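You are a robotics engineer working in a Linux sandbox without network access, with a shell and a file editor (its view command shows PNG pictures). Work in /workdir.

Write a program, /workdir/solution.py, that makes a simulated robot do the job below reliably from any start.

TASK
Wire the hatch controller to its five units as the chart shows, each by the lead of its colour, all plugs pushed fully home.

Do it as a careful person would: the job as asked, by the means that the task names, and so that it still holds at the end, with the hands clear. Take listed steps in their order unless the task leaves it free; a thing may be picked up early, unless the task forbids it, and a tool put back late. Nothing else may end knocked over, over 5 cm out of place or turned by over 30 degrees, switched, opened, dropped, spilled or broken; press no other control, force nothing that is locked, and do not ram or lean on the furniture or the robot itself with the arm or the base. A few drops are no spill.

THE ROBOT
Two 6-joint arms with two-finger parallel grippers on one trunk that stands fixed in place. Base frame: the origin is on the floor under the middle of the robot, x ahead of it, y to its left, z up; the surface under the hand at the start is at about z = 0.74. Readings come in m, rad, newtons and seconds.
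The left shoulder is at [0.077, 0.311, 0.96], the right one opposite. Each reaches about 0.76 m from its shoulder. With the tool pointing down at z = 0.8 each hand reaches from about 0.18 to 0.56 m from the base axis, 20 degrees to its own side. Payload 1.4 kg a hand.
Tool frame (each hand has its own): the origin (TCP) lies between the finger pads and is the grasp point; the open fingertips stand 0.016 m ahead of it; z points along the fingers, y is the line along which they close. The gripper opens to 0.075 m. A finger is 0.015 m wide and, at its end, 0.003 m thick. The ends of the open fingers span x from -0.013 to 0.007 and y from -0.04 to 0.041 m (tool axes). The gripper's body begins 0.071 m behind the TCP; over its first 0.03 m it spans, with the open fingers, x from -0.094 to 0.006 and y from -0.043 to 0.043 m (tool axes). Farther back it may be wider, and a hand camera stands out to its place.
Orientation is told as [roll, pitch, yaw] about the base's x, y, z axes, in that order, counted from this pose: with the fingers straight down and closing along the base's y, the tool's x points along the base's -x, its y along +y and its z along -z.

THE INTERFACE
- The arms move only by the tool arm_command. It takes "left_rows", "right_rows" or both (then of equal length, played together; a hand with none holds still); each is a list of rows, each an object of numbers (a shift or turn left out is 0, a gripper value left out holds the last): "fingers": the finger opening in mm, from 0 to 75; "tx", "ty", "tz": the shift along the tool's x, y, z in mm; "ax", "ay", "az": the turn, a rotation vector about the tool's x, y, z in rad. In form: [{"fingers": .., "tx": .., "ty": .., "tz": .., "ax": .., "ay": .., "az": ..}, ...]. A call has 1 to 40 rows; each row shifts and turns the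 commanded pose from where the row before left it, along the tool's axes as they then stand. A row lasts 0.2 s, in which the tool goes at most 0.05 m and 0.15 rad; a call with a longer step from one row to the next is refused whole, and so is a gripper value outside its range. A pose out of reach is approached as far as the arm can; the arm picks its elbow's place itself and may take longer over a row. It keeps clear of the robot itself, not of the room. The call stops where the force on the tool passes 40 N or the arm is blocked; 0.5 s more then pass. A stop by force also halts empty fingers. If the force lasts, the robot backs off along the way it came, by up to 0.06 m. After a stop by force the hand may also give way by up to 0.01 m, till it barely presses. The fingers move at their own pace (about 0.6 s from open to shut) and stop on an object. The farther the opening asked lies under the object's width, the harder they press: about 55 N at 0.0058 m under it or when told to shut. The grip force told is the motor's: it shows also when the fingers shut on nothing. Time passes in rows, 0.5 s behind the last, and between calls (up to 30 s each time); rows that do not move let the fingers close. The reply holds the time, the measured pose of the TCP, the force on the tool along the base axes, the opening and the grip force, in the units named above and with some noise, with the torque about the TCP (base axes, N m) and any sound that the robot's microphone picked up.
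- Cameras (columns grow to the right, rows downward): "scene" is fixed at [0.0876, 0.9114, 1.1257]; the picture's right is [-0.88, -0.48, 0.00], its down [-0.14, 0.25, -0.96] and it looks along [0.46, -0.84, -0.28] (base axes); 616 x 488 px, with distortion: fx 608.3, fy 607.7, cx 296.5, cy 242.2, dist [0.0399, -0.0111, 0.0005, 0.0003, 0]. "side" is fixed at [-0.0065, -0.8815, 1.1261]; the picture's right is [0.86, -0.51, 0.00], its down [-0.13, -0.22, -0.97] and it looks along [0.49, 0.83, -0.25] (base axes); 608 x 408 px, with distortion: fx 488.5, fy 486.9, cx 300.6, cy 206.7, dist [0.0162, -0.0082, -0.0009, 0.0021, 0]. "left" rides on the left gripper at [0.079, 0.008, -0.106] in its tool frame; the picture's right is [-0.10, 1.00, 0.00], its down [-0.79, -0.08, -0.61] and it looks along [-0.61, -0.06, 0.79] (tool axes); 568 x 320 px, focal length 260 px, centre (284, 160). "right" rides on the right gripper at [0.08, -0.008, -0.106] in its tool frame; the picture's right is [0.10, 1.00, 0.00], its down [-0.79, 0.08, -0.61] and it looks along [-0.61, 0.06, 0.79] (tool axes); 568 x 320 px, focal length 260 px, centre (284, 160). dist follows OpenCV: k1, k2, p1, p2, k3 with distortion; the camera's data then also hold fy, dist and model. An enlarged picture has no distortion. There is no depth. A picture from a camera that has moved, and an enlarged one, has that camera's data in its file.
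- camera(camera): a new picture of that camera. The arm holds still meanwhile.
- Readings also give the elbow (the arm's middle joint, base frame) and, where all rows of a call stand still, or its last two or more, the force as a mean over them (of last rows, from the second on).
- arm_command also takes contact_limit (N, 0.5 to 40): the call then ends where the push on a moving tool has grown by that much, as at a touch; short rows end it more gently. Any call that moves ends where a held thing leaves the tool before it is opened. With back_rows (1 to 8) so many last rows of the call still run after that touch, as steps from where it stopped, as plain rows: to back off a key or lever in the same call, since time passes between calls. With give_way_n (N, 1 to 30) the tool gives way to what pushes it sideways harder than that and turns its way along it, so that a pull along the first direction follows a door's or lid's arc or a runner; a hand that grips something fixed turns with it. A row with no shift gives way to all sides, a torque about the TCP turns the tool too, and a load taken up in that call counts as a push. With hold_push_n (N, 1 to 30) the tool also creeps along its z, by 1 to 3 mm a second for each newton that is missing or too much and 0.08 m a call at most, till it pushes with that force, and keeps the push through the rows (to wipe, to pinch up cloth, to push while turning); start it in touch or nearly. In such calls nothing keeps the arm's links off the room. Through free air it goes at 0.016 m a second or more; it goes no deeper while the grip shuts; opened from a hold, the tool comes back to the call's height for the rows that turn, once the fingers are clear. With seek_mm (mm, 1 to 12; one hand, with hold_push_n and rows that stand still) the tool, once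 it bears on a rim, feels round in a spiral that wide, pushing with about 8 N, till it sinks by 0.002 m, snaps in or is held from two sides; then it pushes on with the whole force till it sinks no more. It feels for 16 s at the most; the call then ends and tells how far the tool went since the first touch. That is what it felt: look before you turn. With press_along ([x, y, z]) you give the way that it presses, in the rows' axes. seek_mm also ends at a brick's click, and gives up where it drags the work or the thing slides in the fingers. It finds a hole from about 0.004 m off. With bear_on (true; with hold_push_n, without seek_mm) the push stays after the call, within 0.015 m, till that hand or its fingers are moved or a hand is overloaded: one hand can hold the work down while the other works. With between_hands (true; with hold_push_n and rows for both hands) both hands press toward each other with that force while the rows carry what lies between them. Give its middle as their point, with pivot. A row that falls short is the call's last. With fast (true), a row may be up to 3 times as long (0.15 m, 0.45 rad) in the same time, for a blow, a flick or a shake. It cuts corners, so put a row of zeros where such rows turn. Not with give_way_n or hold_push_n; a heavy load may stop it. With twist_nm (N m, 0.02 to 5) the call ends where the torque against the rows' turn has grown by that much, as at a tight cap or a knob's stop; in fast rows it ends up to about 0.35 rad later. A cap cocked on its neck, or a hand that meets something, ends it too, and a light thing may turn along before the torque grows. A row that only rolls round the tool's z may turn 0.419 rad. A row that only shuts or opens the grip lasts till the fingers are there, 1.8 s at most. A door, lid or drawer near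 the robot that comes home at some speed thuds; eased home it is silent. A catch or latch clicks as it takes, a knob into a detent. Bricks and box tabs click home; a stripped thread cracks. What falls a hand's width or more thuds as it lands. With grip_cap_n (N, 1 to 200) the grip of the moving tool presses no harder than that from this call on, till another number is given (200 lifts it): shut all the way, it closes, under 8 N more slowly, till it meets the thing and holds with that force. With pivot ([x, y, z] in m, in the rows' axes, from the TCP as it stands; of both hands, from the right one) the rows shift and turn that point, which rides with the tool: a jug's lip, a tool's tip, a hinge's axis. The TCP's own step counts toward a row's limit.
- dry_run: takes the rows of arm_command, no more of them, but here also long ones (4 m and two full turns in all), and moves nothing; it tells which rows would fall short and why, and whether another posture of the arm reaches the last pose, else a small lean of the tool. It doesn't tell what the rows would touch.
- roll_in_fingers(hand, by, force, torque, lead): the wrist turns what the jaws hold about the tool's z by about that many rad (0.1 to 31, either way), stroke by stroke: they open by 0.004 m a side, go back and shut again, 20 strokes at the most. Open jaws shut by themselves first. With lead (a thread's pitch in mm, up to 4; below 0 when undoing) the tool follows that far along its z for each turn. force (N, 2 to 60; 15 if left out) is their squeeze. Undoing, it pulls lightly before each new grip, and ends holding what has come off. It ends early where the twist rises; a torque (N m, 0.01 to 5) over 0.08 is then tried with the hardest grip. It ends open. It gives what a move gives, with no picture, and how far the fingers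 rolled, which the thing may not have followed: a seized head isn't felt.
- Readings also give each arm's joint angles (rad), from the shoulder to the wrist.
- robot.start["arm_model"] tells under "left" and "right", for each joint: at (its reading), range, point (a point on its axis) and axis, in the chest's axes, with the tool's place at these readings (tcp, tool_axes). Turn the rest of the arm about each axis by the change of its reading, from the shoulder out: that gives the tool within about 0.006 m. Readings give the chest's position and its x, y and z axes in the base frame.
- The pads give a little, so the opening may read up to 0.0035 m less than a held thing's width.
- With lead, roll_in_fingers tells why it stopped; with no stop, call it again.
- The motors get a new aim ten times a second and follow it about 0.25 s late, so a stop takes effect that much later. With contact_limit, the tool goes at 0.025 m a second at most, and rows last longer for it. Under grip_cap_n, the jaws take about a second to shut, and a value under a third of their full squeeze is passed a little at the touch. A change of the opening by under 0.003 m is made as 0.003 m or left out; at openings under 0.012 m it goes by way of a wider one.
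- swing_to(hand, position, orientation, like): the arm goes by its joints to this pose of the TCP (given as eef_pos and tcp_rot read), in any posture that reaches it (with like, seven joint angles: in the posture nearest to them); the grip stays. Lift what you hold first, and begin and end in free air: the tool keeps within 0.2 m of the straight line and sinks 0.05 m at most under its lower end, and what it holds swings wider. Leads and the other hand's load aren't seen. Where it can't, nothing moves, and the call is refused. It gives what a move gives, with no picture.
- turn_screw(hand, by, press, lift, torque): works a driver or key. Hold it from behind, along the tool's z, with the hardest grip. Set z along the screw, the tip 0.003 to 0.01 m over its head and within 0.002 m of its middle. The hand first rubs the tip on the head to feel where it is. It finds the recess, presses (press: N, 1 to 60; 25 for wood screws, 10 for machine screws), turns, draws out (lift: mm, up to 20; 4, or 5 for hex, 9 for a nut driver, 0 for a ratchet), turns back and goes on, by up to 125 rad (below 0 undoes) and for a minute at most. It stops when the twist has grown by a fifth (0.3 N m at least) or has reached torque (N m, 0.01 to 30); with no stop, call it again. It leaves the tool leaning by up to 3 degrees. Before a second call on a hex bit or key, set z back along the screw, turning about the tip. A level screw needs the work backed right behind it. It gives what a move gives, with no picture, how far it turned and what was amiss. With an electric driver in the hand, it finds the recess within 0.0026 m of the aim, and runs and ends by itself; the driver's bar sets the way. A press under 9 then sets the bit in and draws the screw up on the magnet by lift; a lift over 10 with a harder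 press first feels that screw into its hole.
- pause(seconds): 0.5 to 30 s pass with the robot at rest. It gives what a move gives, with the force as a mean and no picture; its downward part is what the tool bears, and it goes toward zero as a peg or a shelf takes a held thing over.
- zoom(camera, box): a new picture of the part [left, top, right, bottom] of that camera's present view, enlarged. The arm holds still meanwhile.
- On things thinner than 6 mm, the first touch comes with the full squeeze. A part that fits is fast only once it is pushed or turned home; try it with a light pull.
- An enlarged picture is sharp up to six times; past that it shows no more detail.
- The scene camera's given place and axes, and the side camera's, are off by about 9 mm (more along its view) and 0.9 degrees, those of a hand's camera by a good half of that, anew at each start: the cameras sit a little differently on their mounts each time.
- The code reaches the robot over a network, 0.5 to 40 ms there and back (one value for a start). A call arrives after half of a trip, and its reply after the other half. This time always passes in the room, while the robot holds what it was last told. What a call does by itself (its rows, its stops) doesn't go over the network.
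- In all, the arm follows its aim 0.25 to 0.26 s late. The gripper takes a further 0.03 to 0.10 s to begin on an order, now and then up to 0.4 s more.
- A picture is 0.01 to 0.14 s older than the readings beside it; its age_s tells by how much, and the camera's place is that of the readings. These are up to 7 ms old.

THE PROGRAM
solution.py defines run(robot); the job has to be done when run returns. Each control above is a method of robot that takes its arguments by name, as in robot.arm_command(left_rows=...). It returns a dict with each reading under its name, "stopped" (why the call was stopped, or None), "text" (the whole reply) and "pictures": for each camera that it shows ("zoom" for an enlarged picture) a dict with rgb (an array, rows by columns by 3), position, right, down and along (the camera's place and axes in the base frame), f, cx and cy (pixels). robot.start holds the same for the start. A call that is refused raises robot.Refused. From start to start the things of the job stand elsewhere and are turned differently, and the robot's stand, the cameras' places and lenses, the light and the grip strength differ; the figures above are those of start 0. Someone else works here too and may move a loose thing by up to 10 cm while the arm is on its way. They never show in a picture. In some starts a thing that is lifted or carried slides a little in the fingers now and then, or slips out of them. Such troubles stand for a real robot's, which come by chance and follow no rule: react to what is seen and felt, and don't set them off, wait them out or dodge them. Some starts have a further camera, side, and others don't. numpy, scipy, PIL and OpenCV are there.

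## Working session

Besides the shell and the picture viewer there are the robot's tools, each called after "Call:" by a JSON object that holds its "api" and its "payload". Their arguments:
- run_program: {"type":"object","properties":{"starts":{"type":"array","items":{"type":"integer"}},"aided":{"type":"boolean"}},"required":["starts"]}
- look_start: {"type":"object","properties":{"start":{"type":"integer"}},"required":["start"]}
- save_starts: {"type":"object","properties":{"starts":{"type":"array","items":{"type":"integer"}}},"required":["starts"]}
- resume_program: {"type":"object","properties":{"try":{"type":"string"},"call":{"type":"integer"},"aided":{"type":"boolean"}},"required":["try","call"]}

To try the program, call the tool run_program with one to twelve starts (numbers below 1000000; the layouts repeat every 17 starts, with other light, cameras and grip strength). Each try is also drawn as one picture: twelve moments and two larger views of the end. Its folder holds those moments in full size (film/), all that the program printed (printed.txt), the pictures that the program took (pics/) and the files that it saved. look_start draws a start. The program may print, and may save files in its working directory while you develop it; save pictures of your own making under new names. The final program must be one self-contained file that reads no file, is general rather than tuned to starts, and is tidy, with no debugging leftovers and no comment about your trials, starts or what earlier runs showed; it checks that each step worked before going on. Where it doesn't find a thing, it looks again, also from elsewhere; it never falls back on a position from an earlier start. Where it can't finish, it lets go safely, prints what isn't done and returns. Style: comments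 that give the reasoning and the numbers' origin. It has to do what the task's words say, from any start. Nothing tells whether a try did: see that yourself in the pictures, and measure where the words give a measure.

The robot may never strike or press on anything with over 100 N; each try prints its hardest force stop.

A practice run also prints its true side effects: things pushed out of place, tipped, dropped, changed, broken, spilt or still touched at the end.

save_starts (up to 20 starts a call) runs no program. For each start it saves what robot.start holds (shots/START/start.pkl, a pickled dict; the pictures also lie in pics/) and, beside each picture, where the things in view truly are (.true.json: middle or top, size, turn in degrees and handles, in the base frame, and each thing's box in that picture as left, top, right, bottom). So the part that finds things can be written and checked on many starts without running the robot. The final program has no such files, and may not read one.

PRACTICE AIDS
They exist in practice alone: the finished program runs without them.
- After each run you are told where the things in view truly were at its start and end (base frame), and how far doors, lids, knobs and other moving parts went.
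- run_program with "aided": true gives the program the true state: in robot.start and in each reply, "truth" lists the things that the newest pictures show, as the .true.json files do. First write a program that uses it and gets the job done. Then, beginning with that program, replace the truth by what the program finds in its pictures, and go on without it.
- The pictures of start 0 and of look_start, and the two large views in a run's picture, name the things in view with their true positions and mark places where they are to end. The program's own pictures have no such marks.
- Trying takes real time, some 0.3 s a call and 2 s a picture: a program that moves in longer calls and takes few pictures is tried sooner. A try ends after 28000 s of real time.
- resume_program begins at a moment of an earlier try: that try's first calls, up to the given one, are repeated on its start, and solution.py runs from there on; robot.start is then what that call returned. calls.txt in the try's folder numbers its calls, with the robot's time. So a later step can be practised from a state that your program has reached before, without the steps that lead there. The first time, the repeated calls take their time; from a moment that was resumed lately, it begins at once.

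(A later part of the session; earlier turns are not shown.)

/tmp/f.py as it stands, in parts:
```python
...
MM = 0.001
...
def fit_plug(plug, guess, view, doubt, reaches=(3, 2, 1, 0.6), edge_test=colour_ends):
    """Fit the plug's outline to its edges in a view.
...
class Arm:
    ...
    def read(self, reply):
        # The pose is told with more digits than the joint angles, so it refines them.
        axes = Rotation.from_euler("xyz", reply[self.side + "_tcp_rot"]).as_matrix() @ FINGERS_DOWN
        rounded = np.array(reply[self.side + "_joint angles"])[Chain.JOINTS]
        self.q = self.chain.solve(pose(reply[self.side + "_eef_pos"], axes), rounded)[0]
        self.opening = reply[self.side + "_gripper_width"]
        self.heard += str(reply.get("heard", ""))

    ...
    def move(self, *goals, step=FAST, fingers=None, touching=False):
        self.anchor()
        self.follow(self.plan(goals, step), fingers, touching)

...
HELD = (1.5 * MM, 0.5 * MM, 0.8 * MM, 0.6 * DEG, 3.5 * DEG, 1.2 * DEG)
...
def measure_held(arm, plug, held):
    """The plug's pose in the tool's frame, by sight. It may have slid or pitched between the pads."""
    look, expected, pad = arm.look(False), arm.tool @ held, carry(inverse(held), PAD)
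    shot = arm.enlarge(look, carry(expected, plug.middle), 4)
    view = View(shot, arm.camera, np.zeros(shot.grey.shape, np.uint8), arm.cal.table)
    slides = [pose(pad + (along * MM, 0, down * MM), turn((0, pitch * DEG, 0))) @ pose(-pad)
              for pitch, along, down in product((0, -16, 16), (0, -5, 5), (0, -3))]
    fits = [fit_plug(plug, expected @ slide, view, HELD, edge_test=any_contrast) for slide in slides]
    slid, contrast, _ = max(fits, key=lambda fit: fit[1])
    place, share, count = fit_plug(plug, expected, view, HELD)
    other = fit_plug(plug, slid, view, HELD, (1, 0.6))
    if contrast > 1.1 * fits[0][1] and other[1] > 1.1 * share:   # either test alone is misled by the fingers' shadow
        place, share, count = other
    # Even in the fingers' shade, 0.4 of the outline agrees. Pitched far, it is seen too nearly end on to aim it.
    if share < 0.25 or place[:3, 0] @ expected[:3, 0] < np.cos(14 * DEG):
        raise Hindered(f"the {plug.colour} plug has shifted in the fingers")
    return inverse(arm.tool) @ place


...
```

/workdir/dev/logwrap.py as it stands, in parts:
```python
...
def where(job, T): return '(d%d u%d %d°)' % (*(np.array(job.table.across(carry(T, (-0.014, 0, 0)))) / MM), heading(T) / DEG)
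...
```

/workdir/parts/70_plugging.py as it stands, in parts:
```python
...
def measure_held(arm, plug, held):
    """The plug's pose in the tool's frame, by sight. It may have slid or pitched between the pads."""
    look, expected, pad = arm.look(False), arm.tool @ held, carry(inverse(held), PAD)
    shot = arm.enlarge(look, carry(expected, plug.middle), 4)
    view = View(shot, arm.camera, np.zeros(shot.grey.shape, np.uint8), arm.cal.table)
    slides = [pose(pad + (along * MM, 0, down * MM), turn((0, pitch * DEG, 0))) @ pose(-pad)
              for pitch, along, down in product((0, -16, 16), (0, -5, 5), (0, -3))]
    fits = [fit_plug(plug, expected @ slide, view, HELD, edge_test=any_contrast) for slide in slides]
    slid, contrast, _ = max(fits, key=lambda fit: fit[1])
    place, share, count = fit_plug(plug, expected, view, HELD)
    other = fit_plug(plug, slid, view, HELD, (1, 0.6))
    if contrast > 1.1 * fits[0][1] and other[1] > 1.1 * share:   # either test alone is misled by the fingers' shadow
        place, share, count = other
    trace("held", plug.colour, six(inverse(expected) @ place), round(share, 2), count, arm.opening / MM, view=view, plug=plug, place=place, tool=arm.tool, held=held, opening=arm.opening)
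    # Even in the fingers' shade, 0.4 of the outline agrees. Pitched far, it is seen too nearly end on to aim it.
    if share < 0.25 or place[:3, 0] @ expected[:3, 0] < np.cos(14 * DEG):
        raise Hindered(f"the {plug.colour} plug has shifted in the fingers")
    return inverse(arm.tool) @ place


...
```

```bash
cd /workdir && cat parts/80_job.py
```

```text
# ---------------------------------------------------------------- the job

# The wiring chart: each lead's colour and the two sockets that it joins.
WIRING = {"white": ("LAMP", "port 3"), "green": ("SENSOR", "port 2"), "red": ("MOTOR", "port 1"),
          "yellow": ("port 5", "SCREEN"), "blue": ("port 4", "READER")}
# The task leaves the order free. In this one no finished lead comes to lie over the plugs that wait
# in front of the row, and those are gone before yellow and red are brought across from its ends.
ORDER = ("port 4", "LAMP", "port 3", "SENSOR", "port 2", "READER", "SCREEN", "port 5", "MOTOR", "port 1")
LANE = 0.17   # the farthest before the fronts that a plug is laid: still well on the table
# Two plugs that lie side by side have their cable behind them in a loop with this centre and radius.
LOOP_BACK, LOOP_RADIUS = 0.13, 0.095
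WAITING = 0.07   # before the fronts, where a plug waits for its turn: its loop is then on the table
# Where the hand cameras look from: x, y outward, z of the TCP, yaw outward and tilt in degrees.
# Parked, the shut fingers hide only the chart.
PARK = (0.22, 0.44, 1.0, -26, 10)
LOOKOUTS = [(0.45, 0.42, 0.95, -12, 5), (0.28, 0.10, 0.96, -10, 0), (0.46, 0.49, 0.92, -55, 5),
            (0.26, 0.14, 0.90, -30, -15), (0.30, 0.50, 0.96, 30, 0), (0.28, 0.30, 0.96, 0, 0)]
PLAIN_GROUND = [(0.30, 0.42, 0.85, 20, 0), (0.27, 0.36, 0.85, 0, 0), (0.33, 0.48, 0.85, 40, 0),
                (0.28, 0.45, 0.82, -30, 0), (0.30, 0.25, 0.82, 60, 0)]
INSPECTIONS = [(0.40, 0.15, 0.93, 0, 22), (0.40, 0.28, 0.90, 0, 30), (0.40, 0.04, 0.90, 0, 30)]
PANEL_VIEWS = [(0.33, 0.13, 0.92, -8, 35), (0.36, -0.05, 0.86, 0, 30), (0.35, 0.20, 0.86, 15, 45),
               (0.36, 0.24, 0.85, -25, 20), (0.36, 0.33, 0.83, -5, 35)]
Sighting = namedtuple("Sighting", "place share look")   # share: of the plug's outline, that agrees with the picture


def station(arm, x, y, z, yaw, tilt):
    """A pose to look from; tilted further if this arm's wrist doesn't bend enough for it."""
    tools = [tool_pose((x, arm.outward * y, z), arm.outward * yaw * DEG, (tilt + more) * DEG) for more in (0, 4, 8, 12)]
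    return max(tools, key=lambda tool: min(arm.slack(tool), 0.1))


def lead_of(name):
    """A socket's plug, the socket at its lead's other end, and 1 if it is the right one of the two, else -1."""
    colour, ends = next(item for item in WIRING.items() if name in item[1])
    other = ends[1 - ends.index(name)]
    return PLUGS[colour], other, np.sign(SOCKETS[name][0] - SOCKETS[other][0])


class Job:
    def __init__(self, robot):
        self.cal = Calibration(robot.start)
        self.table = Table(self.cal)
        adrift = set()
        self.arms = [Arm(robot, self.table, side, adrift) for side in SIDES]
        self.load = None   # the arm that has taken a plug, the plug, and its pose in the tool's frame
        self.mishaps = []   # the holds of the last tries in a row at which no plug was taken up
        self.shifts = 0     # how often a plug has been laid down on its way to the present socket
        self.checked = set()   # the plugs whose leads are out of the way of those that wait
        self.proud = {}   # the sockets whose plugs the last inspection saw standing out, and by how much
        self.tip = 56 * DEG   # the roll with which a plug that lay on its side is let go

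    def survey(self):
        """Calibrate each arm by looks at its own fingertips and, from several sides, at the panel."""
        pictures = []
        for arm in self.arms:
            arm.move(station(arm, *PARK))
        for arm in self.arms:
            for place in PLAIN_GROUND:
                arm.move(station(arm, *place), fingers=60 * MM)
                if arm.measure_fingertips():
                    break
            found = False
            for place in PANEL_VIEWS:
                arm.move(station(arm, *place), fingers=20 * MM)
                look = arm.look()
                ahead = (self.cal.panel[0, 3], arm.tool[1, 3], self.cal.panel[2, 3])
                row = arm.frame.pixels(carry(inverse(arm.camera), ahead))[1]
                for share in (0.25, 0.75):
                    arm.crop(look, np.array([share * arm.frame.size[0], row]), 2)
                found = found or self.cal.add_first(look) > 0
                if found:
                    pictures.append((look, look.shots[0]))
                    self.cal.add(look)
                    arm.learn(look)
            arm.move(station(arm, *PARK), fingers=0)
            if not found:
                raise Hindered(f"the {arm.side} camera doesn't find the controller")
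        self.table.find_chart(pictures)
        trace("panel", self.cal.values[24:27] / MM, self.cal.values[27] / DEG, "chart", self.table.chart, self.cal.fingertips.keys())

    def overlook(self, arm):
        """All that a hand camera sees, in four enlarged pictures that overlap by a plug's length."""
        look = arm.look()
        shots = [arm.crop(look, arm.frame.size * corner, 1.8) for corner in product((0, 1), repeat=2)]
        arm.learn(look)
        views = [self.table.view(look, shot) for shot in shots]
        self.table.views += views
        return look, views

    def scan(self, arm, plug, found):
        """Add the loose plugs of a lead that an arm sees to those found so far; tells how much of it shows."""
        look, views = self.overlook(arm)
        tried = list(self.table.phantoms)
        for spot in (spot for view in views for spot in thick_spots(view, plug)):
            known = tried + [carry(fit.place, plug.middle) for fit in found if fit.share > 0.75]
            in_reach = norm((spot - arm.chain.points[0])[:2]) < 0.72 and spot[1] * arm.outward > -0.12
            on_table = self.table.across(spot)[0] < 0.29 and not self.table.under_chart(spot)
            if in_reach and on_table and all(norm(spot - other) > 15 * MM for other in known):
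                tried.append(spot)
                place, share = recognise(self.table.view(look, arm.enlarge(look, spot, 6)), plug, spot, FLAT)
                if place is not None:
                    # A plug that lies up on a cable seems up to 42 mm from where another camera saw it.
                    apart = [norm(carry(place - fit.place, plug.middle)) / (11 * MM if fit.look is look else 42 * MM)
                             for fit in found]
                    same = [found.pop(int(np.argmin(apart)))] if min(apart, default=1) < 1 else []
                    found.append(max(same + [Sighting(place, share, look)], key=lambda fit: fit.share))
        return sum(view.lead(plug.colour).sum() for view in views)

    def find(self, plug, count):
        """The poses of a lead's loose plugs. Looks from other places too while some are missing."""
        table = self.table
        found = [Sighting(place, 1.0, None) for colour, place in table.sightings.items() if colour == plug.colour]
        table.views, table.sightings = [], {}
        seen = {arm: self.scan(arm, plug, found) for arm in self.arms}
        for pair in zip(LOOKOUTS[::2], LOOKOUTS[1::2]):
            for arm in sorted(self.arms, key=seen.get, reverse=True):
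                for lookout in pair:
                    if len(found) < count:
                        trace("LOOKOUT", arm.side, lookout)
                        arm.travel(station(arm, *lookout))
                        self.scan(arm, plug, found)
                self.park(arm)
        if not found:
            table.phantoms = []
            raise Hindered(f"no loose {plug.colour} plug is to be seen")
        trace("FOUND", plug.colour, *[where(self, place) + "%.2f" % share for place, share, _ in found], truth(self, plug))
        return [unrolled(fit.place) for fit in sorted(found, key=lambda fit: -fit.share)[:count]]

    def park(self, arm):
        if distance(arm.tool, station(arm, *PARK)) > 0.03:
            lift(arm)
            arm.travel(station(arm, *PARK))
            arm.set_fingers(0)

    def pluggers(self, name):
        """The arms that can push a plug into a socket, the nearer first. The elbow must stay bent."""
        tool = self.cal.socket(name) @ holding(lead_of(name)[0], PLUGGING_HOLDS[0][0])
        unused = {arm: arm.chain.postures(tool)[1] for arm in self.arms}
        arms = sorted(self.arms, key=unused.get, reverse=True)
        return [arm for arm in arms if arm is arms[0] or unused[arm] > 36 * MM]

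    def places_to_lay(self, plug, mate):
        """Poses on the table in front of the row and beside it, and what cables near them cost."""
        cell = 3 * MM
        depth, right = np.meshgrid(np.arange(-0.12, LANE + 0.05, cell), np.arange(-0.52, 0.52, cell))
        ground = self.table.spot(depth, right, 2.5 * MM)
        taken = np.any([cables(self.table.views, ground + height * MM * UP, plug) for height in (0, 8, 16)], axis=0)
        for name in self.table.home:   # from a socket, a cable runs straight and high for 0.1 m
            taken |= (np.abs(right - SOCKETS[name][0] * MM) < cell) & (depth < 0.1)
        if mate is not None:
            taken |= norm(ground - carry(mate, plug.middle)) < 25 * MM
        room = cv2.distanceTransform((~taken).astype(np.uint8), cv2.DIST_L2, 0) * cell
        ground, room, depth = (a[::5, ::5] for a in (ground, room, depth))
        fit = (depth < LANE + 5 * MM) & (np.abs(ground[..., 1]) < 0.48) & (self.table.clearance(ground) > 50 * MM)
        turns = np.array([level_pose((0, 0, 0), yaw) @ pose(-plug.middle) for yaw in np.arange(0, 360, 10) * DEG])
        places = np.tile(turns, (fit.sum(), 1, 1, 1))
        places[..., :3, 3] += ground[fit][:, None] + (plug.height / 2 - 2.5 * MM) * UP
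        crowding = 8 * np.maximum(35 * MM - room[fit], 0)
        return places.reshape(-1, 4, 4), np.repeat(crowding, len(turns))

    def staging_cost(self, name, mate, goals):
        """How ill places suit a plug that is then to be taken to its socket, counted as a distance (m)."""
        plug, other, _ = lead_of(name)
        middles = (goals @ np.r_[plug.middle, 1])[:, :3]
        depth, right = self.table.across(middles)
        apart = np.zeros(len(goals)) if mate is None else right - self.right_of(mate)
        too_short = False
        if self.behind(mate):   # only a tow to about the middle brings that one round the row's end
            way = np.sign(self.right_of(mate))
            apart, too_short = np.full(len(goals), -way), way * right > 0.03
        # A lead is a springy U. It turns a plug that is let go to within 30 degrees of pointing away
        # from its mate by about 160 degrees for each metre that lies between them.
        sprung = -160 * DEG * np.clip(apart, -0.36, 0.36)
        laid = wrap(tool_yaw(goals) - sprung)
        swing = Rotation.from_rotvec((np.clip(laid, -30 * DEG, 30 * DEG) / 2 - laid)[:, None] * UP).as_matrix()
        rests = goals.copy()
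        rests[:, :3, :3] = swing @ goals[:, :3, :3]
        rests[:, :3, 3] = middles - rests[:, :3, :3] @ plug.middle
        slack = np.max([arm.slack(rests @ holding(plug, PLUGGING_HOLDS[0][0])) for arm in self.pluggers(name)], axis=0)
        # Laid over 60 degrees from there, it twists the cable, which may throw either plug on its side.
        twist = 0.025 * np.abs(laid) + 0.4 * np.maximum(np.abs(laid) - 60 * DEG, 0)
        cost = (0.15 * np.clip(0.5 - slack, 0, 0.8) + twist
                + 0.3 * np.abs(depth - 0.11) + 0.1 * np.abs(right - SOCKETS[name][0] * MM))
        return cost + too_short + (other in self.table.home) * 3 * np.maximum(np.hypot(depth, apart) - 0.34, 0)

    def best_move(self, plug, place, goals, costs):
        """The cheapest of the goals to which a hand can take a plug: (cost, arm, holds, goal), or None."""
        best = None
        order = np.argsort(costs)
        goals, costs = goals[order], costs[order]
        for (rank, holds), arm in product(enumerate(MOVING_HOLDS), self.arms):
            handicap = rank * MM + 0.1 * self.mishaps.count(holds)
            cheaper = costs + handicap < (best[0] if best else np.inf)
            hold = choose_hold(arm, plug, place, holds) if cheaper.any() else None
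            if hold:
                # A hand that went the long way round would put a whole twist into the cable.
                tools = goals @ holding(plug, hold)
                turned = np.abs(tool_yaw(tools) - tool_yaw(place @ holding(plug, hold)))
                open_to = np.flatnonzero(cheaper & (turned < 100 * DEG))
                first = first_possible(arm, tools[open_to], 30 * MM, 0.16)
                if first is not None:
                    best = costs[open_to[first]] + handicap, arm, holds, goals[open_to[first]]
        return best

    def pick_up(self, arm, plug, place, holds):
        self.mishaps.append(holds)
        held = take(arm, plug, place, holds)
        self.load, self.mishaps = (arm, plug, held), []
        draw_from_under_cables(arm, plug, held)
        if held_on_its_side(arm, plug):
            raise Hindered(f"the {plug.colour} plug lies on its side and has to be tipped over")
        return held

    def right_of(self, place):
        return self.table.across(place[:3, 3])[1]

    def behind(self, place):
        """Whether there is a plug that would catch on the row if it were dragged straight to the middle."""
        if place is None:
            return False
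        depth, right = self.table.across(place[:3, 3])
        return depth < -5 * MM or depth < 0.08 and abs(right) > ROW_END

    def shift(self, plug, place, mate, move):
        cost, arm, holds, goal = move
        trace("SHIFT", plug.colour, arm.side, where(self, place), "->", where(self, goal), round(cost, 3), show(holds[0]))
        held = self.pick_up(arm, plug, place, holds)
        if self.behind(mate):
            tow(arm, held, mate, goal)
        lay_down(arm, plug, held, goal)

    def move_toward(self, plug, place, mate, right):
        """The move that lays a plug to wait about so far to the right, pointing at the row; or None."""
        goals, costs = self.places_to_lay(plug, mate)
        off = norm((goals[:, :3, 3] - self.table.spot(WAITING, right))[:, :2] * (0.5, 1))
        near = off < 30 * MM
        return self.best_move(plug, place, goals[near], (costs + 2 * off + 0.05 * np.abs(tool_yaw(goals)))[near])

    def make_room(self, name, mate, right):
        """Move the leads that have their turn while a plug waits from where its loop will lie; tells if any did.

        Drawn out from under that loop, they would drag it along.
        """
        _, other, end = lead_of(name)
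        meanwhile = {lead_of(later)[0] for later in ORDER[ORDER.index(name) + 1:ORDER.index(other)]}
        unchecked = [plug for plug in PLUGS.values() if plug in meanwhile - self.checked]
        for plug in unchecked:
            self.checked.add(plug)
            places = self.find(plug, 2)
            loop = np.mean([self.right_of(place @ pose((-LOOP_BACK, 0, 0))) for place in places])
            if not -end * self.right_of(mate) < -end * loop < -end * right + LOOP_RADIUS + 30 * MM:
                continue
            for rank, farther in enumerate((0.205, 0.14)):   # its far plug first, so that the lead doesn't cross
                places = sorted(self.find(plug, 2) if rank else places, key=lambda place: end * self.right_of(place))
                move = self.move_toward(plug, places[-rank], places[rank - 1], right - end * farther)
                if move:
                    attempt(self.shift, plug, places[-rank], places[rank - 1], move)
                    self.clear_hands()
        return bool(unchecked)

    def set_aside(self, name, place, mate):
        """Move the mate of the plug that goes to a socket if it can't wait where it lies; tells if there was need."""
        plug, _, end = lead_of(name)
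        depth, right = self.table.across(mate[:3, 3])
        # On the far side of the socket it would be buried under its own cable or the next leads.
        beyond = end * (SOCKETS[name][0] * MM - right)
        # A loop that hangs over the table's edge would pull it down once the other plug is carried off.
        hanging = depth > LANE and norm((mate - place)[:3, 3]) < 0.2
        if beyond > 35 * MM and not hanging:
            return False
        right = SOCKETS[name][0] * MM - end * max(beyond, 60 * MM)
        if self.make_room(name, mate, right):
            return True
        move = self.move_toward(plug, mate, place, right)
        if move:
            self.shift(plug, mate, place, move)
        return bool(move)

    def advance(self, name):
        """Look, and do the next thing toward having a socket's plug home."""
        plug, other, end = lead_of(name)
        places = self.find(plug, 1 if other in self.table.home else 2)
        # The right plug goes to the right socket, so that the cable doesn't cross itself. A lead from
        # behind the row makes a half turn on its way, which exchanges its sides.
        towed = len(places) > 1 and all(map(self.behind, places))
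        places.sort(key=lambda place: end * self.right_of(place), reverse=not towed)
        if len(places) > 1 and not towed and len(self.mishaps) < 2 and self.set_aside(name, *places):
            return
        unseen = places[0] if other not in self.table.home and self.behind(places[0]) else None   # then it is near
        for place, mate in zip(places, places[::-1] if len(places) > 1 else [unseen]):
            if not self.behind(mate) and len(self.mishaps) % 3 < 2:
                # The more often laying it down hasn't turned it far enough, the more askew the hand may come.
                for holds, arm in product(PLUGGING_HOLDS[:3 + 2 * self.shifts], self.pluggers(name)):
                    if choose_hold(arm, plug, place, holds):
                        trace("PLUG", name, plug.colour, arm.side, where(self, place), show(holds[0]))
                        return plug_in(arm, plug, self.pick_up(arm, plug, place, holds), name)
            goals, costs = self.places_to_lay(plug, mate)
            costs += self.staging_cost(name, self.cal.socket(other) if other in self.table.home else mate, goals)
            move = self.best_move(plug, place, goals, costs)
            if move:
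                self.shifts += 1
                return self.shift(plug, place, mate, move)
        raise Hindered(f"the {plug.colour} plug lies where no hand can take it")

    def put_back(self):
        """Lay a plug that a hand still holds on the nearest free ground, flat if it was on its side."""
        arm, plug, held = self.load
        arm.anchor()
        if not (arm.shutting and has_grip(arm, plug)):
            return
        place = arm.tool @ held
        if abs(self.table.across(place[:3, 3])[0]) < 25 * MM and place[2, 3] > self.cal.table + 25 * MM:
            arm.move(pose(-25 * MM * place[:3, 0]) @ arm.tool, step=0.01, touching=True)   # out of a socket
        goals, costs = self.places_to_lay(plug, None)
        costs += norm((goals - place)[:, :3, 3]) + 0.1 * np.abs(wrap(tool_yaw(goals) - heading(place)))
        if held_on_its_side(arm, plug):
            # It topples from 40 degrees on. Should the cable's twist throw it back, the other way is next.
            goals, self.tip = goals @ pose(axes=turn((self.tip, 0, 0))), -self.tip
        goals = goals[np.argsort(costs)]
        first = first_possible(arm, goals @ inverse(held), 30 * MM, SPARE)
        if first is None:
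            raise Hindered(f"there is no place for the {plug.colour} plug")
        trace("PUTBACK", where(self, place), "->", where(self, goals[first]), round(goals[first][2, 1], 2))
        lay_down(arm, plug, held, goals[first])

    def clear_hands(self):
        if self.load:
            persist(self.put_back)
            self.load = None
        for arm in self.arms:
            if arm.shutting and arm.opening > 1.5 * MM:
                persist(arm.set_fingers, min(arm.opening + 2 * LEEWAY, 75 * MM))
            persist(self.park, arm)

    def inspect(self):
        """Look at the plugs that were pushed home: strike those that are gone, and note those that stand out."""
        shorts = dict.fromkeys(self.table.home, np.inf)
        for place, arm in product(INSPECTIONS, self.arms):
            near = [name for name in ORDER if shorts.get(name, 0) > HOME and self.pluggers(name)[0] is arm]
            if near:
                arm.travel(station(arm, *place))
                look = arm.look_at_panel()
                arm.learn(look)
                for name in near:
                    shorts[name] = min(shorts[name], standing_out(arm, look, lead_of(name)[0], name))
                self.park(arm)
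        self.table.home = {name for name, short in shorts.items() if short < np.inf}
        self.proud = {name: shorts[name] for name in ORDER if HOME < shorts.get(name, 0) < np.inf}

    def wire(self):
        """Plug in, inspect, and mend what the inspection finds; four rounds at most."""
        for _ in range(4):
            for name, short in self.proud.items():
                attempt(reseat, self.pluggers(name)[0], lead_of(name)[0], name, short)
                self.clear_hands()
            for name in ORDER:
                self.mishaps, self.shifts, self.table.sightings, self.table.phantoms = [], 0, {}, []
                for _ in range(9):
                    if name not in self.table.home:
                        checkpoint(self, name)
                        attempt(self.advance, name)
                        self.clear_hands()
            checkpoint(self, "inspect")
            attempt(self.inspect)
            self.clear_hands()
            if not self.left_to_do():
                break

    def left_to_do(self):
        return [name for name in ORDER if name not in self.table.home or name in self.proud]


def attempt(step, *arguments):
    """Run a step and tell whether it worked. A picture that no model can be fitted to hinders it too."""
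    try:
        step(*arguments)
        return True
    except (Hindered, ValueError, cv2.error) as trouble:
        print(f"Trying anew: {trouble}.")
        return False


def persist(step, *arguments):
    return any(attempt(step, *arguments) for _ in range(3))


def run(robot):
    job = Job(robot)
    if persist(job.survey):
        job.wire()
    missing = [f"{lead_of(name)[0].colour} in {name}" for name in job.left_to_do()]
    print("Not done: " + ", ".join(missing) + "." if missing else "Done: all ten plugs are seen to be home.")
```

```bash
cd /workdir && cat dev/ed.py && cat > /tmp/e.py <<'EOF'
import re
p='/workdir/parts/80_job.py'; s=open(p).read()
s=s.replace("        cost, arm, holds, goal = move\n","        _, arm, holds, goal = move\n").replace("where(self, goal), round(cost, 3), show","where(self, goal), round(move[0], 3), show")
open(p,'w').write(s)
p='/workdir/parts/70_plugging.py'; s=open(p).read()
s=s.replace("    place, share, count = fit_plug(plug, expected, view, HELD)\n","    place, share, _ = fit_plug(plug, expected, view, HELD)\n").replace("        place, share, count = other\n","        place, share, _ = other\n").replace("round(share, 2), count, arm.opening / MM, view=view","round(share, 2), arm.opening / MM, view=view")
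open(p,'w').write(s)
EOF
python3 /tmp/e.py; dev/final.sh /tmp/f.py; sed -n 520,1080p /tmp/f.py
```

```text
def sub(name, old, new, count=1):
    import glob
    f = glob.glob(f'/workdir/parts/{name}*')[0]; s = open(f).read()
    assert s.count(old) >= 1, (name, old[:60])
    assert count != 1 or s.count(old) == 1, (name, 'many', old[:60])
    open(f, 'w').write(s.replace(old, new))
def between(name, first, last, new):
    """replace from the start of `first` up to (not including) `last`; last=None -> to the end"""
    import glob
    f = glob.glob(f'/workdir/parts/{name}*')[0]; s = open(f).read()
    a = s.index(first); b = len(s) if last is None else s.index(last, a + 1)
    open(f, 'w').write(s[:a] + new + s[b:])
        if likeness < 0.5 or len(look.marks) < 6:
            return 0
        self.looks.append(look)
        self.fit((1e3, 1e3, 100, 10))
        self.add(look)
        return self.add(look)

    def place(self, look):
        """Find only this look's play, for an arm that a contact bends; tells whether that held."""
        look.marks = match_marks(look.shots, inverse(self.camera(look)) @ self.panel, 8.0)
        if len(look.marks) < 3:
            return False
        give = 6 * PLAY
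        for tolerance in (100, 12, 4, 2):
            miss, jac, first = self._linearise(look, tolerance)
            own = jac[:, first:first + 6]
            look.play = look.play - np.linalg.solve(own.T @ own + np.diag(give ** -2),
                                                    own.T @ miss + look.play / give ** 2)
        return sum(miss < 5 for miss in self.misses(look).values()) >= 3


def find_fingertip(shot, mount, point):
    """Slopes of the ray to the fingertip at a point of the tool's frame, dark against the table."""
    to_camera, way = inverse(mount), np.sign(point[1])
    seen = carry(to_camera, point)
    expected, scale = shot.pixels(seen), shot.f / seen[2] * MM
    # The finger's round end is the outline's foremost point, looking ahead and a little outward.
    ahead = shot.pixels(carry(to_camera, point + (0, 0.25 * way * MM, MM))) - expected
    grey = blur(shot.grey, 1.0)
    cut = cv2.threshold(np.minimum(grey, np.percentile(grey, 70)).astype(np.uint8), 0, 1, cv2.THRESH_OTSU)[0]
    dark = cv2.morphologyEx((grey <= cut).astype(np.uint8), cv2.MORPH_OPEN, disc(scale))
    labels = cv2.connectedComponents(dark)[1]
    tips = []
    for label in set(labels[-1]) - {0}:   # the fingers come in over the picture's lower edge
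        pixels = np.argwhere(labels == label)[:, ::-1]
        behind = (pixels @ ahead).max() / norm(ahead) - pixels @ ahead / norm(ahead)
        tip = np.average(pixels, axis=0, weights=np.clip(0.6 - behind / scale, 0, None))
        area = np.sum(norm(pixels - tip) < 6 * scale) / scale ** 2   # mm^2 of the last 6 mm
        if shot.shows(tip, 10) and 18 < area < 40:
            tips.append(tip)
    return shot.slopes(min(tips, key=lambda t: norm(t - expected))) if tips else None


# Sections of a finger, in mm: tool z, least and greatest x, thickness. From the brief and close-ups.
FINGER = np.array([(17.5, -2, 6.5, 3.5), (-3, -18, 7.5, 5.5), (-35, -54, 7.5, 19), (-71, -96, 7.5, 32)])


def finger_corners(way, opening, first):
    """Corners (tool frame) of the piece of a finger between two of its sections."""
    return np.array([(x * MM, way * (opening / 2 + y * MM), z * MM)
                     for z, back, front, thick in FINGER[first:first + 2]
                     for x in (back, front) for y in (0, thick)])


def fill_outline(image, pixels, value=1):
    hull = cv2.convexHull(np.round(np.clip(pixels, -1e4, 1e4) * 16).astype(np.int32))
    cv2.fillConvexPoly(image, hull, value, shift=4)


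def gripper_mask(shot, mount, opening):
    """The pixels that the hand's own gripper hides."""
    mask, to_camera = np.zeros(shot.grey.shape, np.uint8), inverse(mount)
    body = np.array([(x, y, z) for x in (-94, 8) for y in (-75, 75) for z in (-60, -75)]) * MM
    pieces = [finger_corners(way, opening, i) for way in (-1, 1) for i in range(len(FINGER) - 1)]
    for corners in pieces + [body]:
        fill_outline(mask, shot.pixels(carry(to_camera, corners)))
    return cv2.dilate(mask, disc(shot.f * 0.008))


CAMERA_CORNERS = np.array(list(product((64, 94), (-23, 23), (-91, -121)))) * MM   # 15 mm round its place


def hand_points(opening):
    """Points (tool frame) on the edges of the fingers, the gripper's body and the hand camera."""
    edges = np.vstack([np.linspace(*np.split(finger_corners(way, opening, i), 2), 6).reshape(-1, 3)
                       for way in (-1, 1) for i in range(len(FINGER) - 1)])
    backs = (edges[::4] + edges[1::4]) / 2   # a box's corner would fit between a finger's two rear edges
    body = np.array(list(product((-94, -60, -27, 6), (-48, 0, 48), (-71, -100, -135, -170)))) * MM
    return np.vstack([edges, backs, body, CAMERA_CORNERS])


# ---------------------------------------------------------------- plugs
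# A plug's frame: the origin in the middle of the grip's front face, x along the nose, z up.

class Plug:
    """The shape of a lead's two plugs. Sizes are given in mm, as measured in close-ups."""

    def __init__(self, colour, section, nose_section, nose):
        grip, edge, boot = 28.0, 1.5, 10.0   # the grip's length and edge radius, the boot's length
        self.colour, self.round = colour, len(section) == 1
        self.width, self.height = section[0] * MM, section[-1] * MM
        self.nose, self.grip, self.boot = nose * MM, grip * MM, boot * MM
        self.middle = np.array([-self.grip / 2, 0, 0])
        angles = (np.arange(32) + 0.5) * 2 * np.pi / 32
        circle = np.c_[np.cos(angles), np.sin(angles)]
        rings = []
        for bend in np.linspace(0, np.pi / 2, 4):
            across, back = edge * np.cos(bend), edge * (1 - np.sin(bend))
            if self.round:   # a sharp front edge and a rounded rear one
                ring = circle * (section[0] / 2 - edge + across)
                rings += [(0, ring), (back - grip, ring)]
            else:
                ring = np.sign(circle) * (np.array(section) / 2 - edge) + circle * across
                rings += [(-back, ring), (back - grip, ring)]
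        cone = [(-grip, circle * 7.7 / 2), (-grip - boot, circle * 5.6 / 2)]
        pin = [(x, (circle if self.round else np.sign(circle)) * nose_section / 2) for x in (0, nose)]
        self.parts = [np.vstack([np.c_[np.full(32, x), ring] for x, ring in part]) * MM
                      for part in (rings, cone, pin)]


PLUGS = {p.colour: p for p in (
    Plug("white", (13,), (5.5,), 10), Plug("red", (13,), (5.5,), 10), Plug("green", (12,), (3.5,), 14),
    Plug("blue", (17, 10), (12, 4.5), 9), Plug("yellow", (17, 14), (11.8, 7.8), 13))}


def tint(rgb, colour):
    """How much of a lead's colour pixels hold. It is 0 for grey, except for the white lead."""
    r, g, b = np.moveaxis(rgb, -1, 0)
    if colour == "red":
        return r - 1.35 * g + 0.35 * b - np.maximum(b - g, 0)
    if colour == "green":
        return g - np.maximum(r, b)
    if colour == "blue":
        return b - np.maximum(r, g)
    if colour == "yellow":
        return np.minimum(r, g) - b
    return np.minimum(np.minimum(r, g), b)


def purity(rgb, colour):
    """0 for grey to 1 for a coloured lead, in light or shade. 15 keeps the grain of dark parts out."""
    return np.clip(tint(rgb, colour) / (rgb.max(axis=-1) + 15) / 0.3 - 0.33, 0, 1)


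class View:
    """A shot with its camera's pose, freed of its colour cast, and what is hidden in it."""

    def __init__(self, shot, camera, hidden, table):
        self.shot, self.camera, self.hidden, self.table = shot, camera, hidden, table
        cast = np.median((shot.rgb[::4, ::4] + 1.0) / (shot.grey[::4, ::4, None] + 1), axis=(0, 1))
        self.rgb = blur((shot.rgb / np.clip(cast, 0.85, 1.15)).astype(np.float32), 0.7)

    def pixels(self, points):
        return self.shot.pixels(carry(inverse(self.camera), points))

    def scale(self, point):
        """Pixels per mm at a point."""
        return self.shot.f * MM / np.maximum(carry(inverse(self.camera), point)[..., 2], 0.03)

    def pick(self, image, pixels):
        columns, rows = np.moveaxis(np.clip(np.round(pixels), 0, self.shot.size - 1).astype(int), -1, 0)
        return image[rows, columns]

    def clear(self, pixels):
        return self.shot.shows(pixels) & (self.pick(self.hidden, pixels) == 0)

    def at_height(self, pixels, height):
        """Where the rays through pixels come down to a height; far off for rays that don't."""
        rays = self.shot.rays(pixels) @ self.camera[:3, :3].T
        return self.camera[:3, 3] + rays * ((height - self.camera[2, 3]) / np.minimum(rays[..., 2:], -0.02))

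    @cached_property
    def table_scale(self):
        pixels = np.stack(np.meshgrid(*map(np.arange, self.shot.size)), axis=-1)
        return self.scale(self.at_height(pixels, self.table)).astype(np.float32)

    @cached_property
    def whiteness(self):
        """How many times lighter each pixel is than the median over 60 mm round it."""
        scale = np.clip(np.median(self.table_scale), 0.5, 10)
        shrink = max(1, int(2 * scale))
        small, hidden = self.shot.grey[::shrink, ::shrink].astype(np.uint8), self.hidden[::shrink, ::shrink] > 0
        small[hidden] = 0 if hidden.all() else np.percentile(small[~hidden], 60)
        ground = cv2.resize(cv2.medianBlur(small, 2 * int(30 * scale / shrink) + 1), self.shot.size.tolist())
        return tint(self.rgb, "white") / np.maximum(ground, 1)

    def lead(self, colour, least_white=1.12):
        """The pixels of a lead's colour. The default takes in a white lead's shaded side, and some lit table too."""
        mask = self.whiteness > least_white if colour == "white" else purity(self.rgb, colour) > 0.5
        return (mask & (self.hidden == 0)).astype(np.uint8)


def outline(plug, place, view):
    """Points (plug frame) 0.7 mm apart on the outline of grip and boot, with normals in the picture."""
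    scale = view.scale(place[:3, 3])
    projected = [view.pixels(carry(place, part)).astype(np.float32) for part in plug.parts]
    loops = [cv2.convexHull(p, returnPoints=False).ravel() for p in projected]
    loops = [np.r_[loop, loop[0]] for loop in loops]
    sides = [np.diff(p[loop], axis=0) for p, loop in zip(projected, loops)]
    outward = [s[:, ::-1] * (1, -1) / (norm(s)[:, None] + 1e-9) for s in sides]
    nose_in_front = carry(inverse(place), view.camera[:3, 3])[0] > 0
    points, normals = [], []
    for i in (0, 1):
        run = np.r_[0, np.cumsum(norm(sides[i]) + 1e-9)]
        at = np.linspace(0, run[-1], int(min(run[-1] / (0.7 * scale), 300)), endpoint=False)
        on = np.column_stack([np.interp(at, run, plug.parts[i][loops[i], k]) for k in range(3)])
        pixels = view.pixels(carry(place, on))
        keep = on[:, 0] > -plug.grip - plug.boot + 0.3 * MM   # the cable goes on from the boot's end
        for k in [1 - i, 2][:1 + nose_in_front]:
            beyond = np.einsum("ijk,jk->ij", pixels[:, None] - projected[k][loops[k][:-1]], outward[k])
            keep &= beyond.max(axis=1) > 0.5 * scale
        points.append(on[keep])
        normals.append(outward[i][np.searchsorted(run, at, side="right") - 1][keep])
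    return np.vstack(points), np.vstack(normals)


def colour_ends(profiles, colour):
    """Along rows of pixels that run outward: how steeply the lead's colour falls, and where it truly ends."""
    level = tint(profiles, colour)
    border = np.zeros(level.shape, bool)
    if colour == "white":   # its shaded side is no lighter than the table, only than its shadow
        border[:, 3:-3] = level[:, 1:-5] > 1.12 * level[:, 6:]
    else:
        inside = purity(profiles, colour) > 0.5
        border[:, 3:-3] = inside[:, 1:-5] & ~inside[:, 6:]
    return -np.gradient(level, axis=1), border


def any_contrast(profiles, colour):
    """As colour_ends, for a held plug, which the gripper's shade makes almost black in part."""
    change = 50 * norm(np.gradient(np.log(profiles + 15), axis=1))
    border = np.zeros(change.shape, bool)
    border[:, 3:-3] = (colour == "white") | (purity(profiles[:, 6:], colour) < 0.5)
    return change, border


def find_edges(plug, place, view, reach, edge_test=colour_ends):
    """The plug's edges within reach mm of its expected outline.

    Gives outline points, their normals, the pixels found, and how many points were in view.
    """
    scale = view.scale(place[:3, 3])
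    points, normals = outline(plug, place, view)
    pixels = view.pixels(carry(place, points))
    shown = view.clear(pixels) & view.clear(pixels + 3 * normals)
    points, normals, pixels = points[shown], normals[shown], pixels[shown]
    if not len(points):
        return points, normals, pixels, 0
    half = int(reach * scale) + 4
    steps = np.arange(-half, half + 1.0)
    fall, border = edge_test(sample(view.rgb, pixels[:, None] + steps[:, None] * normals[:, None]), plug.colour)
    merit = fall * border / (1 + (steps / half) ** 2)
    rows, best = np.arange(len(points)), np.clip(merit.argmax(axis=1), 1, 2 * half - 1)
    shift = peak_shift(fall[rows, best - 1], fall[rows, best], fall[rows, best + 1])
    found = merit[rows, best] > 1.0
    edges = pixels + (steps[best] + np.clip(shift, -1, 1))[:, None] * normals
    return points[found], normals[found], edges[found], len(points)


def fit_plug(plug, guess, view, doubt, reaches=(3, 2, 1, 0.6), edge_test=colour_ends):
    """Fit the plug's outline to its edges in a view.

    doubt holds the guess's standard deviations along and about the axes that it would have unrolled.
    Gives the pose, the share of the outline in view that agrees with it, and that part's count.
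    """
    place, agree, shown = guess, 0, 0
    scaled = np.kron(np.eye(2), (inverse(unrolled(guess)) @ guess)[:3, :3]) / np.array(doubt)[:, None]
    prior = scaled.T @ scaled
    for reach in reaches:
        points, normals, found, shown = find_edges(plug, place, view, reach, edge_test)
        for _ in range(3):
            scale, relative, off = view.scale(place[:3, 3]), inverse(view.camera) @ place, inverse(guess) @ place
            seen = carry(relative, points)
            miss = np.sum((view.shot.pixels(seen) - found) * normals, axis=1)
            by_seen = np.c_[normals, -np.sum(normals * seen[:, :2], axis=1) / seen[:, 2]]
            by_point = by_seen * view.shot.f / seen[:, 2:] @ relative[:3, :3]
            jac = np.c_[by_point, np.cross(points, by_point)]
            sigma = np.hypot(0.6, 0.12 * scale)
            weight = sigma ** -2 / (1 + (miss / max(sigma, 0.25 * reach * scale)) ** 2) ** 2
            slope = prior @ np.r_[off[:3, 3], turn_vector(off[:3, :3])] + jac.T @ (miss * weight)
            step = -np.linalg.solve(prior + jac.T @ (jac * weight[:, None]), slope)
            place, agree = place @ pose(step[:3], turn(step[3:])), int(np.sum(np.abs(miss) < 2 * sigma))
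    return place, agree / max(shown, 1), agree


def thick_spots(view, plug):
    """Places on the table where the lead's colour is wider than a cable: maybe its plugs."""
< truncated lines 290-296 >
... count):
        core = labels == label
        if radius[core].max() < 18 and 8 < np.sum(scale[core] ** -2) < 1500:
            spots.append(view.at_height(middles[label], view.table + plug.height / 2))
    return spots


def match_plug(view, plug, spot, lean):
    """The poses with a lean near a spot whose outlines lie best on edges that fall outward, best first."""
    scale = view.scale(spot)   # the search works at one sample per mm
    if plug.colour == "white":
        signal = 2.5 * np.log(tint(view.rgb, "white") + 10)
    else:
        signal = purity(view.rgb, plug.colour)
    half, slack = 45, 12
    middle = view.pixels(spot)
    places = middle + np.stack(np.meshgrid(*[np.arange(-half - slack, half + slack + 1)] * 2), -1) * scale
    patch = blur(sample(blur(signal, 0.5 * scale), places), 0.7)
    fall = -np.stack(np.gradient(patch)[::-1], axis=-1) * view.clear(places)[..., None]
    fall = (fall / (norm(fall)[..., None] + 0.08)).astype(np.float32)
    matches = []
    for yaw in np.arange(0, 360, 10) * DEG:
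        place = level_pose(spot, yaw) @ pose(axes=turn(lean)) @ pose(-plug.middle)
        points, normals = outline(plug, place, view)
        cells = np.round(half + (view.pixels(carry(place, points)) - middle) / scale)
        columns, rows = np.clip(cells, 0, 2 * half).astype(int).T
        pattern = np.zeros((2 * half + 1, 2 * half + 1, 2), np.float32)
        np.add.at(pattern, (rows, columns), normals / len(points))
        score = cv2.matchTemplate(fall, pattern, cv2.TM_CCORR)
        row, col = np.unravel_index(score.argmax(), score.shape)
        found = view.at_height(middle + (np.array([col, row]) - slack) * scale, spot[2])
        matches.append((float(score[row, col]), pose(found - spot) @ place))
    peaks = [m for i, m in enumerate(matches) if m[0] >= max(matches[i - 1][0], matches[i - 35][0])]
    return sorted(peaks, key=lambda m: -m[0])


# Doubt of a lying plug's pose: free on the table, but only a cable under it can raise or tip it.
LYING = (20 * MM, 20 * MM, 2 * MM, 1.5 * DEG, 2 * DEG, 12 * DEG)
# From afar its size in the picture tells too little of its height, so it is taken to lie flat.
FLAT = (20 * MM, 20 * MM, 0.2 * MM, 0.5 * DEG, 0.5 * DEG, 12 * DEG)
# A twisted cable can throw it on its side, and a stiff one can prop its tail up.
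TUMBLED = (20 * MM, 20 * MM, 1.5 * MM, 15 * DEG, 6 * DEG, 12 * DEG)


def colour_misfit(plug, place, view):
    """The share of the boot that lacks the lead's colour, plus the share of the bare nose that has it."""
    grip = cv2.convexHull(view.pixels(carry(place, plug.parts[0])).astype(np.float32))
    along = np.linspace(0.1, 0.9, 9)[:, None] * (1, 0, 0)
    boot, nose = view.pixels(carry(place, [2 * plug.middle - along * plug.boot, along * plug.nose]))
    coloured = [purity(view.pick(view.rgb, pixels), plug.colour) > 0.5 for pixels in (boot, nose)]
    bare = np.array([cv2.pointPolygonTest(grip, pixel, True) < -2 for pixel in nose.tolist()])
    bare |= carry(inverse(place), view.camera[:3, 3])[0] > 0
    return np.mean(view.clear(boot) & ~coloured[0]) + np.mean(view.clear(nose) & bare & coloured[1])


def fit_loose_plug(plug, guess, view, doubt, reaches=(3, 2, 1, 0.6)):
    """As fit_plug, but turned end for end if the colours say so: end on, the outline hardly tells."""
    fit = fit_plug(plug, guess, view, doubt, reaches)
    turned = fit[0] @ level_pose(2 * plug.middle, np.pi)
    if plug.colour != "white" and colour_misfit(plug, turned, view) < colour_misfit(plug, fit[0], view) - 0.4:
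        return fit_plug(plug, turned, view, doubt)
    return fit


def recognise(view, plug, spot, doubt):
    """The pose of a plug that lies near a spot and the share of its outline that agrees; or None, 0."""
    def fits(middle, lean, doubt):
        return [fit_loose_plug(plug, guess, view, doubt)
                for score, guess in match_plug(view, plug, middle, lean)[:2] if score > 0.25]

    def best(candidates):
        return max(candidates, key=lambda fit: fit[1] * fit[2], default=(None, 0, 0))

    place, share, count = best(fits(spot, (0, 0, 0), doubt))
    if 0.2 < share < 0.85:
        tumbled = []
        for roll, pitch in np.array([(0, 0), (0, 15), (0, 30)] + [(45, 0), (90, 0), (-45, 0)] * (not plug.round)) * DEG:
            height = max(plug.width / 2, (plug.nose + plug.grip / 2) * np.sin(pitch)) + 2 * MM
            tumbled += fits(view.at_height(view.pixels(spot), view.table + height), (roll, pitch, 0), TUMBLED)
        # With more freedom it has to fit better, and may not turn a fair flat fit end for end.
        if share > 0.45 and colour_misfit(plug, place, view) < 0.3:
            tumbled = [fit for fit in tumbled if fit[0][:3, 0] @ place[:3, 0] > 0]
        if best(tumbled)[1] > max(share + 0.1, 0.7 if plug.colour == "white" else 0.6):
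            place, share, count = best(tumbled)
    return (place, share) if share > 0.55 and count > 50 else (None, 0)


# ---------------------------------------------------------------- what is on the table

# The equipment as blocks, in mm: from and to what u, from and to how far behind the fronts, height.
BOXES = [(-334, -266, 0, 50, 74), (-330, -270, 8, 40, 88),     # lamp and its lens
         (-244, -200, 0, 44, 72),                              # sensor
         (-179, -121, 0, 58, 70), (-162, -138, 17, 41, 84),    # motor and its shaft
         (-101, 101, 0, 70, 72),                               # controller
         (121, 239, 0, 50, 68), (121, 239, 30, 60, 138),       # screen and its display
         (261, 329, 0, 58, 68)]                                # reader
ROW_END = 334 * MM
TABLE_EDGE = 0.26   # before the fronts of the row, which is screwed to the table
# The chart (mm): a board that leans back by 30 degrees, on a base that is somewhat deeper.
CHART_WIDTH, CHART_HEIGHT, CHART_LEAN, CHART_BASE = 420, 265, 153, 193


class Table:
    """The obstacles, the plugs that are home, and the views taken since a lead was last moved."""

    def __init__(self, calibration):
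        self.cal = calibration
        self.chart = 0, 100   # u of its middle, and how far its foot is behind the fronts (mm)
        self.home = set()
        self.views = []
        self.sightings = {}   # by colour, the pose of a plug that a hand has looked at closely but not moved
        self.phantoms = []    # spots at which a close look found no plug after all

    def across(self, points):
        """How far points lie before the fronts, and to the right of port 3."""
        local = carry(inverse(self.cal.panel), points)
        return -local[..., 0], -local[..., 1]

    def spot(self, depth, right, height=0.0):
        depth, right = np.broadcast_arrays(depth, right)
        return carry(self.cal.panel, np.stack([-depth, -right, np.full(depth.shape, height - SOCKET_HEIGHT)], -1))

    def blocks(self):
        """Lowest and highest corners, in the panel's frame, of the equipment and of stairs round the chart."""
        middle, foot = self.chart   # it may be turned a little, which moves its corners by up to 20 mm
        stairs = [(middle - CHART_WIDTH / 2, middle + CHART_WIDTH / 2, foot - 20 + CHART_LEAN * i / 8,
                   foot + 20 + CHART_BASE, CHART_HEIGHT * (i + 1) / 8) for i in range(8)]
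        return [np.array([(near, -right, 0), (far, -left, top)]) * MM - SOCKET_HEIGHT * UP
                for left, right, near, far, top in BOXES + stairs]

    def plugged(self):
        """Blocks round the plugs that are home and the stiff first piece of their cables."""
        return [on_front(SOCKETS[name][0], 0) + np.array([(-48, -9, -8), (0, 9, 8)]) * MM for name in self.home]

    def clearance(self, points):
        """How far each point is from the nearest obstacle."""
        local = carry(inverse(self.cal.panel), points)
        return np.min([box_distance(local - (low + high) / 2, (high - low) / 2, 0)
                       for low, high in self.blocks() + self.plugged()], axis=0)

    def view(self, look, shot, blocks=None):
        """A view in which the gripper and the blocks are marked as hidden; by default all obstacles."""
        camera = self.cal.camera(look)
        hidden, panel = np.zeros(shot.grey.shape, np.uint8), inverse(camera) @ self.cal.panel
        for block in self.blocks() + self.plugged() if blocks is None else blocks:
            points = carry(panel, list(product(*np.linspace(*block, 5).T)))
            if (points[:, 2] > 0.02).any():
                fill_outline(hidden, shot.pixels(points[points[:, 2] > 0.02]))
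        hidden = cv2.dilate(hidden, disc(shot.f * 0.008)) | gripper_mask(shot, self.cal.mount(look.side), look.opening)
        return View(shot, camera, hidden, self.cal.table)

    def find_chart(self, pictures):
        """The chart's sides are two steps in brightness its width apart, on which views from all sides agree."""
        views = [self.view(look, shot, self.blocks()[:len(BOXES)]) for look, shot in pictures]
        step, scores = 3, []
        u, share = np.meshgrid(np.arange(-390, 391, step), np.linspace(0.1, 0.9, 40))
        for foot in range(80, 151, 10):
            points = self.spot(-(foot + CHART_LEAN * share) * MM, u * MM) + share[..., None] * CHART_HEIGHT * MM * UP
            rise = np.zeros(u.shape[1] - 2)
            for view in views:
                pixels = view.pixels(points)
                light, clear = np.log(sample(view.shot.grey, pixels) + 10), view.clear(pixels)
                steps = np.clip(light[:, 2:] - light[:, :-2], -0.4, 0.4)
                rise += np.sum(steps * (clear[:, 2:] & clear[:, :-2]), axis=0)
            rise, apart = np.convolve(rise, np.hanning(9), "same"), CHART_WIDTH // step
            both = rise[:-apart] - rise[apart:]
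            scores.append((both.max(), u[0, 1 + both.argmax()] + CHART_WIDTH / 2, foot))
        self.chart = max(scores)[1:]

    def under_chart(self, point):
        depth, right = np.array(self.across(point)) / MM
        return abs(right - self.chart[0]) < CHART_WIDTH / 2 and -depth > self.chart[1]


def cables(views, points, *exempt):
    """Which points have a lead in every view that shows them; the leads of the exempt plugs don't count."""
    shown, empty = np.zeros((2, *points.shape[:-1]), bool)
    colours = [colour for colour, plug in PLUGS.items() if plug not in exempt]
    for view in views:
        pixels = view.pixels(points)
        mask = np.max([view.lead(colour, least_white=1.3) for colour in colours], axis=0)
        mask = cv2.dilate(mask, disc(view.shot.f * 0.012))   # two views agree to about 0.3 degrees
        shown |= view.clear(pixels)
        empty |= view.clear(pixels) & (view.pick(mask, pixels) == 0)
    return shown & ~empty


# ---------------------------------------------------------------- moving an arm

# A joint rests this far (rad) short of its aim, held by friction; measured by slow reversals.
FRICTION = np.array([4.5, 12, 11, 9, 7, 7]) * 1e-3
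# The joints that gravity doesn't load have backlash: the link trails the motor's reading by this.
BACKLASH = np.array([0.14, 0, 0, 0, 0.06, 0]) * DEG
STIFFNESS = np.array([80.0, 80, 80, 10, 10, 10])   # of the joints' control, N m per rad
# Longest step of a row (m). FAST leaves room under the limit of 0.05 for taking up the friction.
LONGEST, FAST, STEADY, SLOW = 0.046, 0.036, 0.02, 0.005
TURN_LEVER = 0.33   # m of step that count as 1 rad of turn: the ratio of a row's two limits
MOST_ROWS = 40
# The robot refuses to bring a hand into its stand, a block out to these x, |y| and z, or this near
# to its own upper arm. Both were mapped with dry runs, and hold about 10 mm to spare.
STAND, ELBOW_ROOM = np.array([0.175, 0.46, 0.86]), 60 * MM
WRIST_RADIUS = 55 * MM   # a ball round the fifth joint's motor, which stands out opposite the hand camera
OPEN_HAND = hand_points(75 * MM)


def tool_pose(position, yaw, tilt):
    """The tool with its fingers swung by tilt from straight down toward the heading yaw."""
    return pose(position, turn(yaw * UP) @ turn((0, -tilt, 0)) @ FINGERS_DOWN)


def tool_yaw(tool):
    return np.arctan2(-tool[..., 0, 1], tool[..., 1, 1])


def distance(start, goal):
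    step = inverse(start) @ goal
    return max(norm(step[:3, 3]), TURN_LEVER * norm(turn_vector(step[:3, :3])))


def progress(rows):
    """The share of a move that is done after each row; it starts and ends softly."""
    pace = np.ones(max(int(rows + 2.6), 3))
    pace[[0, -2, -1]] = 0.6, 0.6, 0.2
    return np.cumsum(pace) / pace.sum()


class Arm:
    """One arm. Poses and angles are true ones; q holds the joints' readings and aim their last command."""

    def __init__(self, robot, table, side, adrift):
        self.robot, self.table, self.cal, self.side = robot, table, table.cal, side
        self.chain = self.cal.chains[side]
        self.outward = np.sign(self.chain.points[0, 1])
        self.frame = Shot(robot.start["pictures"][side])
        self.adrift = adrift      # the sides whose command the robot has changed; shared by both arms
        self.lag = np.zeros(6)    # where the links stand in their backlash
        self.play = np.zeros(6)   # what the last look at the panel found beyond that
        self.sag = np.zeros(6)    # the middle of the friction band, learnt as the arm moves
        self.heard = ""
        self.shutting = False     # whether the fingers were last told to shut
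        self.read(robot.start)
        self.aim = self.q.copy()

    def read(self, reply):
        # The pose is told with more digits than the joint angles, so it refines them.
        axes = Rotation.from_euler("xyz", reply[self.side + "_tcp_rot"]).as_matrix() @ FINGERS_DOWN
        rounded = np.array(reply[self.side + "_joint angles"])[Chain.JOINTS]
        self.q = self.chain.solve(pose(reply[self.side + "_eef_pos"], axes), rounded)[0]
        self.opening = reply[self.side + "_gripper_width"]
        self.heard += str(reply.get("heard", ""))

    @property
    def angles(self):
        return self.q + self.lag + self.play + self.cal.joint_errors(self.side, self.q)

    @property
    def tool(self):
        return self.chain.forward(self.angles)

    @property
    def camera(self):
        return self.tool @ self.cal.mount(self.side)

    @property
    def offsets(self):
        return self.cal.arm_values(self.side)[:6]

    def limits(self, spare):
        return self.chain.low + self.offsets + spare, self.chain.high + self.offsets - spare

    def slack(self, tools):
        """For many poses at once, what is left to the nearest joint limit (rad); 0.1 m of reach count as 1 rad."""
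        angles, unused = self.chain.postures(tools)
        low, high = self.limits(0)
        camera = tools[..., :3, :3] @ CAMERA_CORNERS.T + tools[..., :3, 3:]
        # The robot minds its stand by its own readings, which may be 25 mm off; reach has the last word.
        off_stand = (np.abs(camera) - STAND[:, None]).max(axis=-2).min(axis=-1) + 25 * MM
        off_table = camera[..., 2, :].min(axis=-1) - self.cal.table + 8 * MM
```

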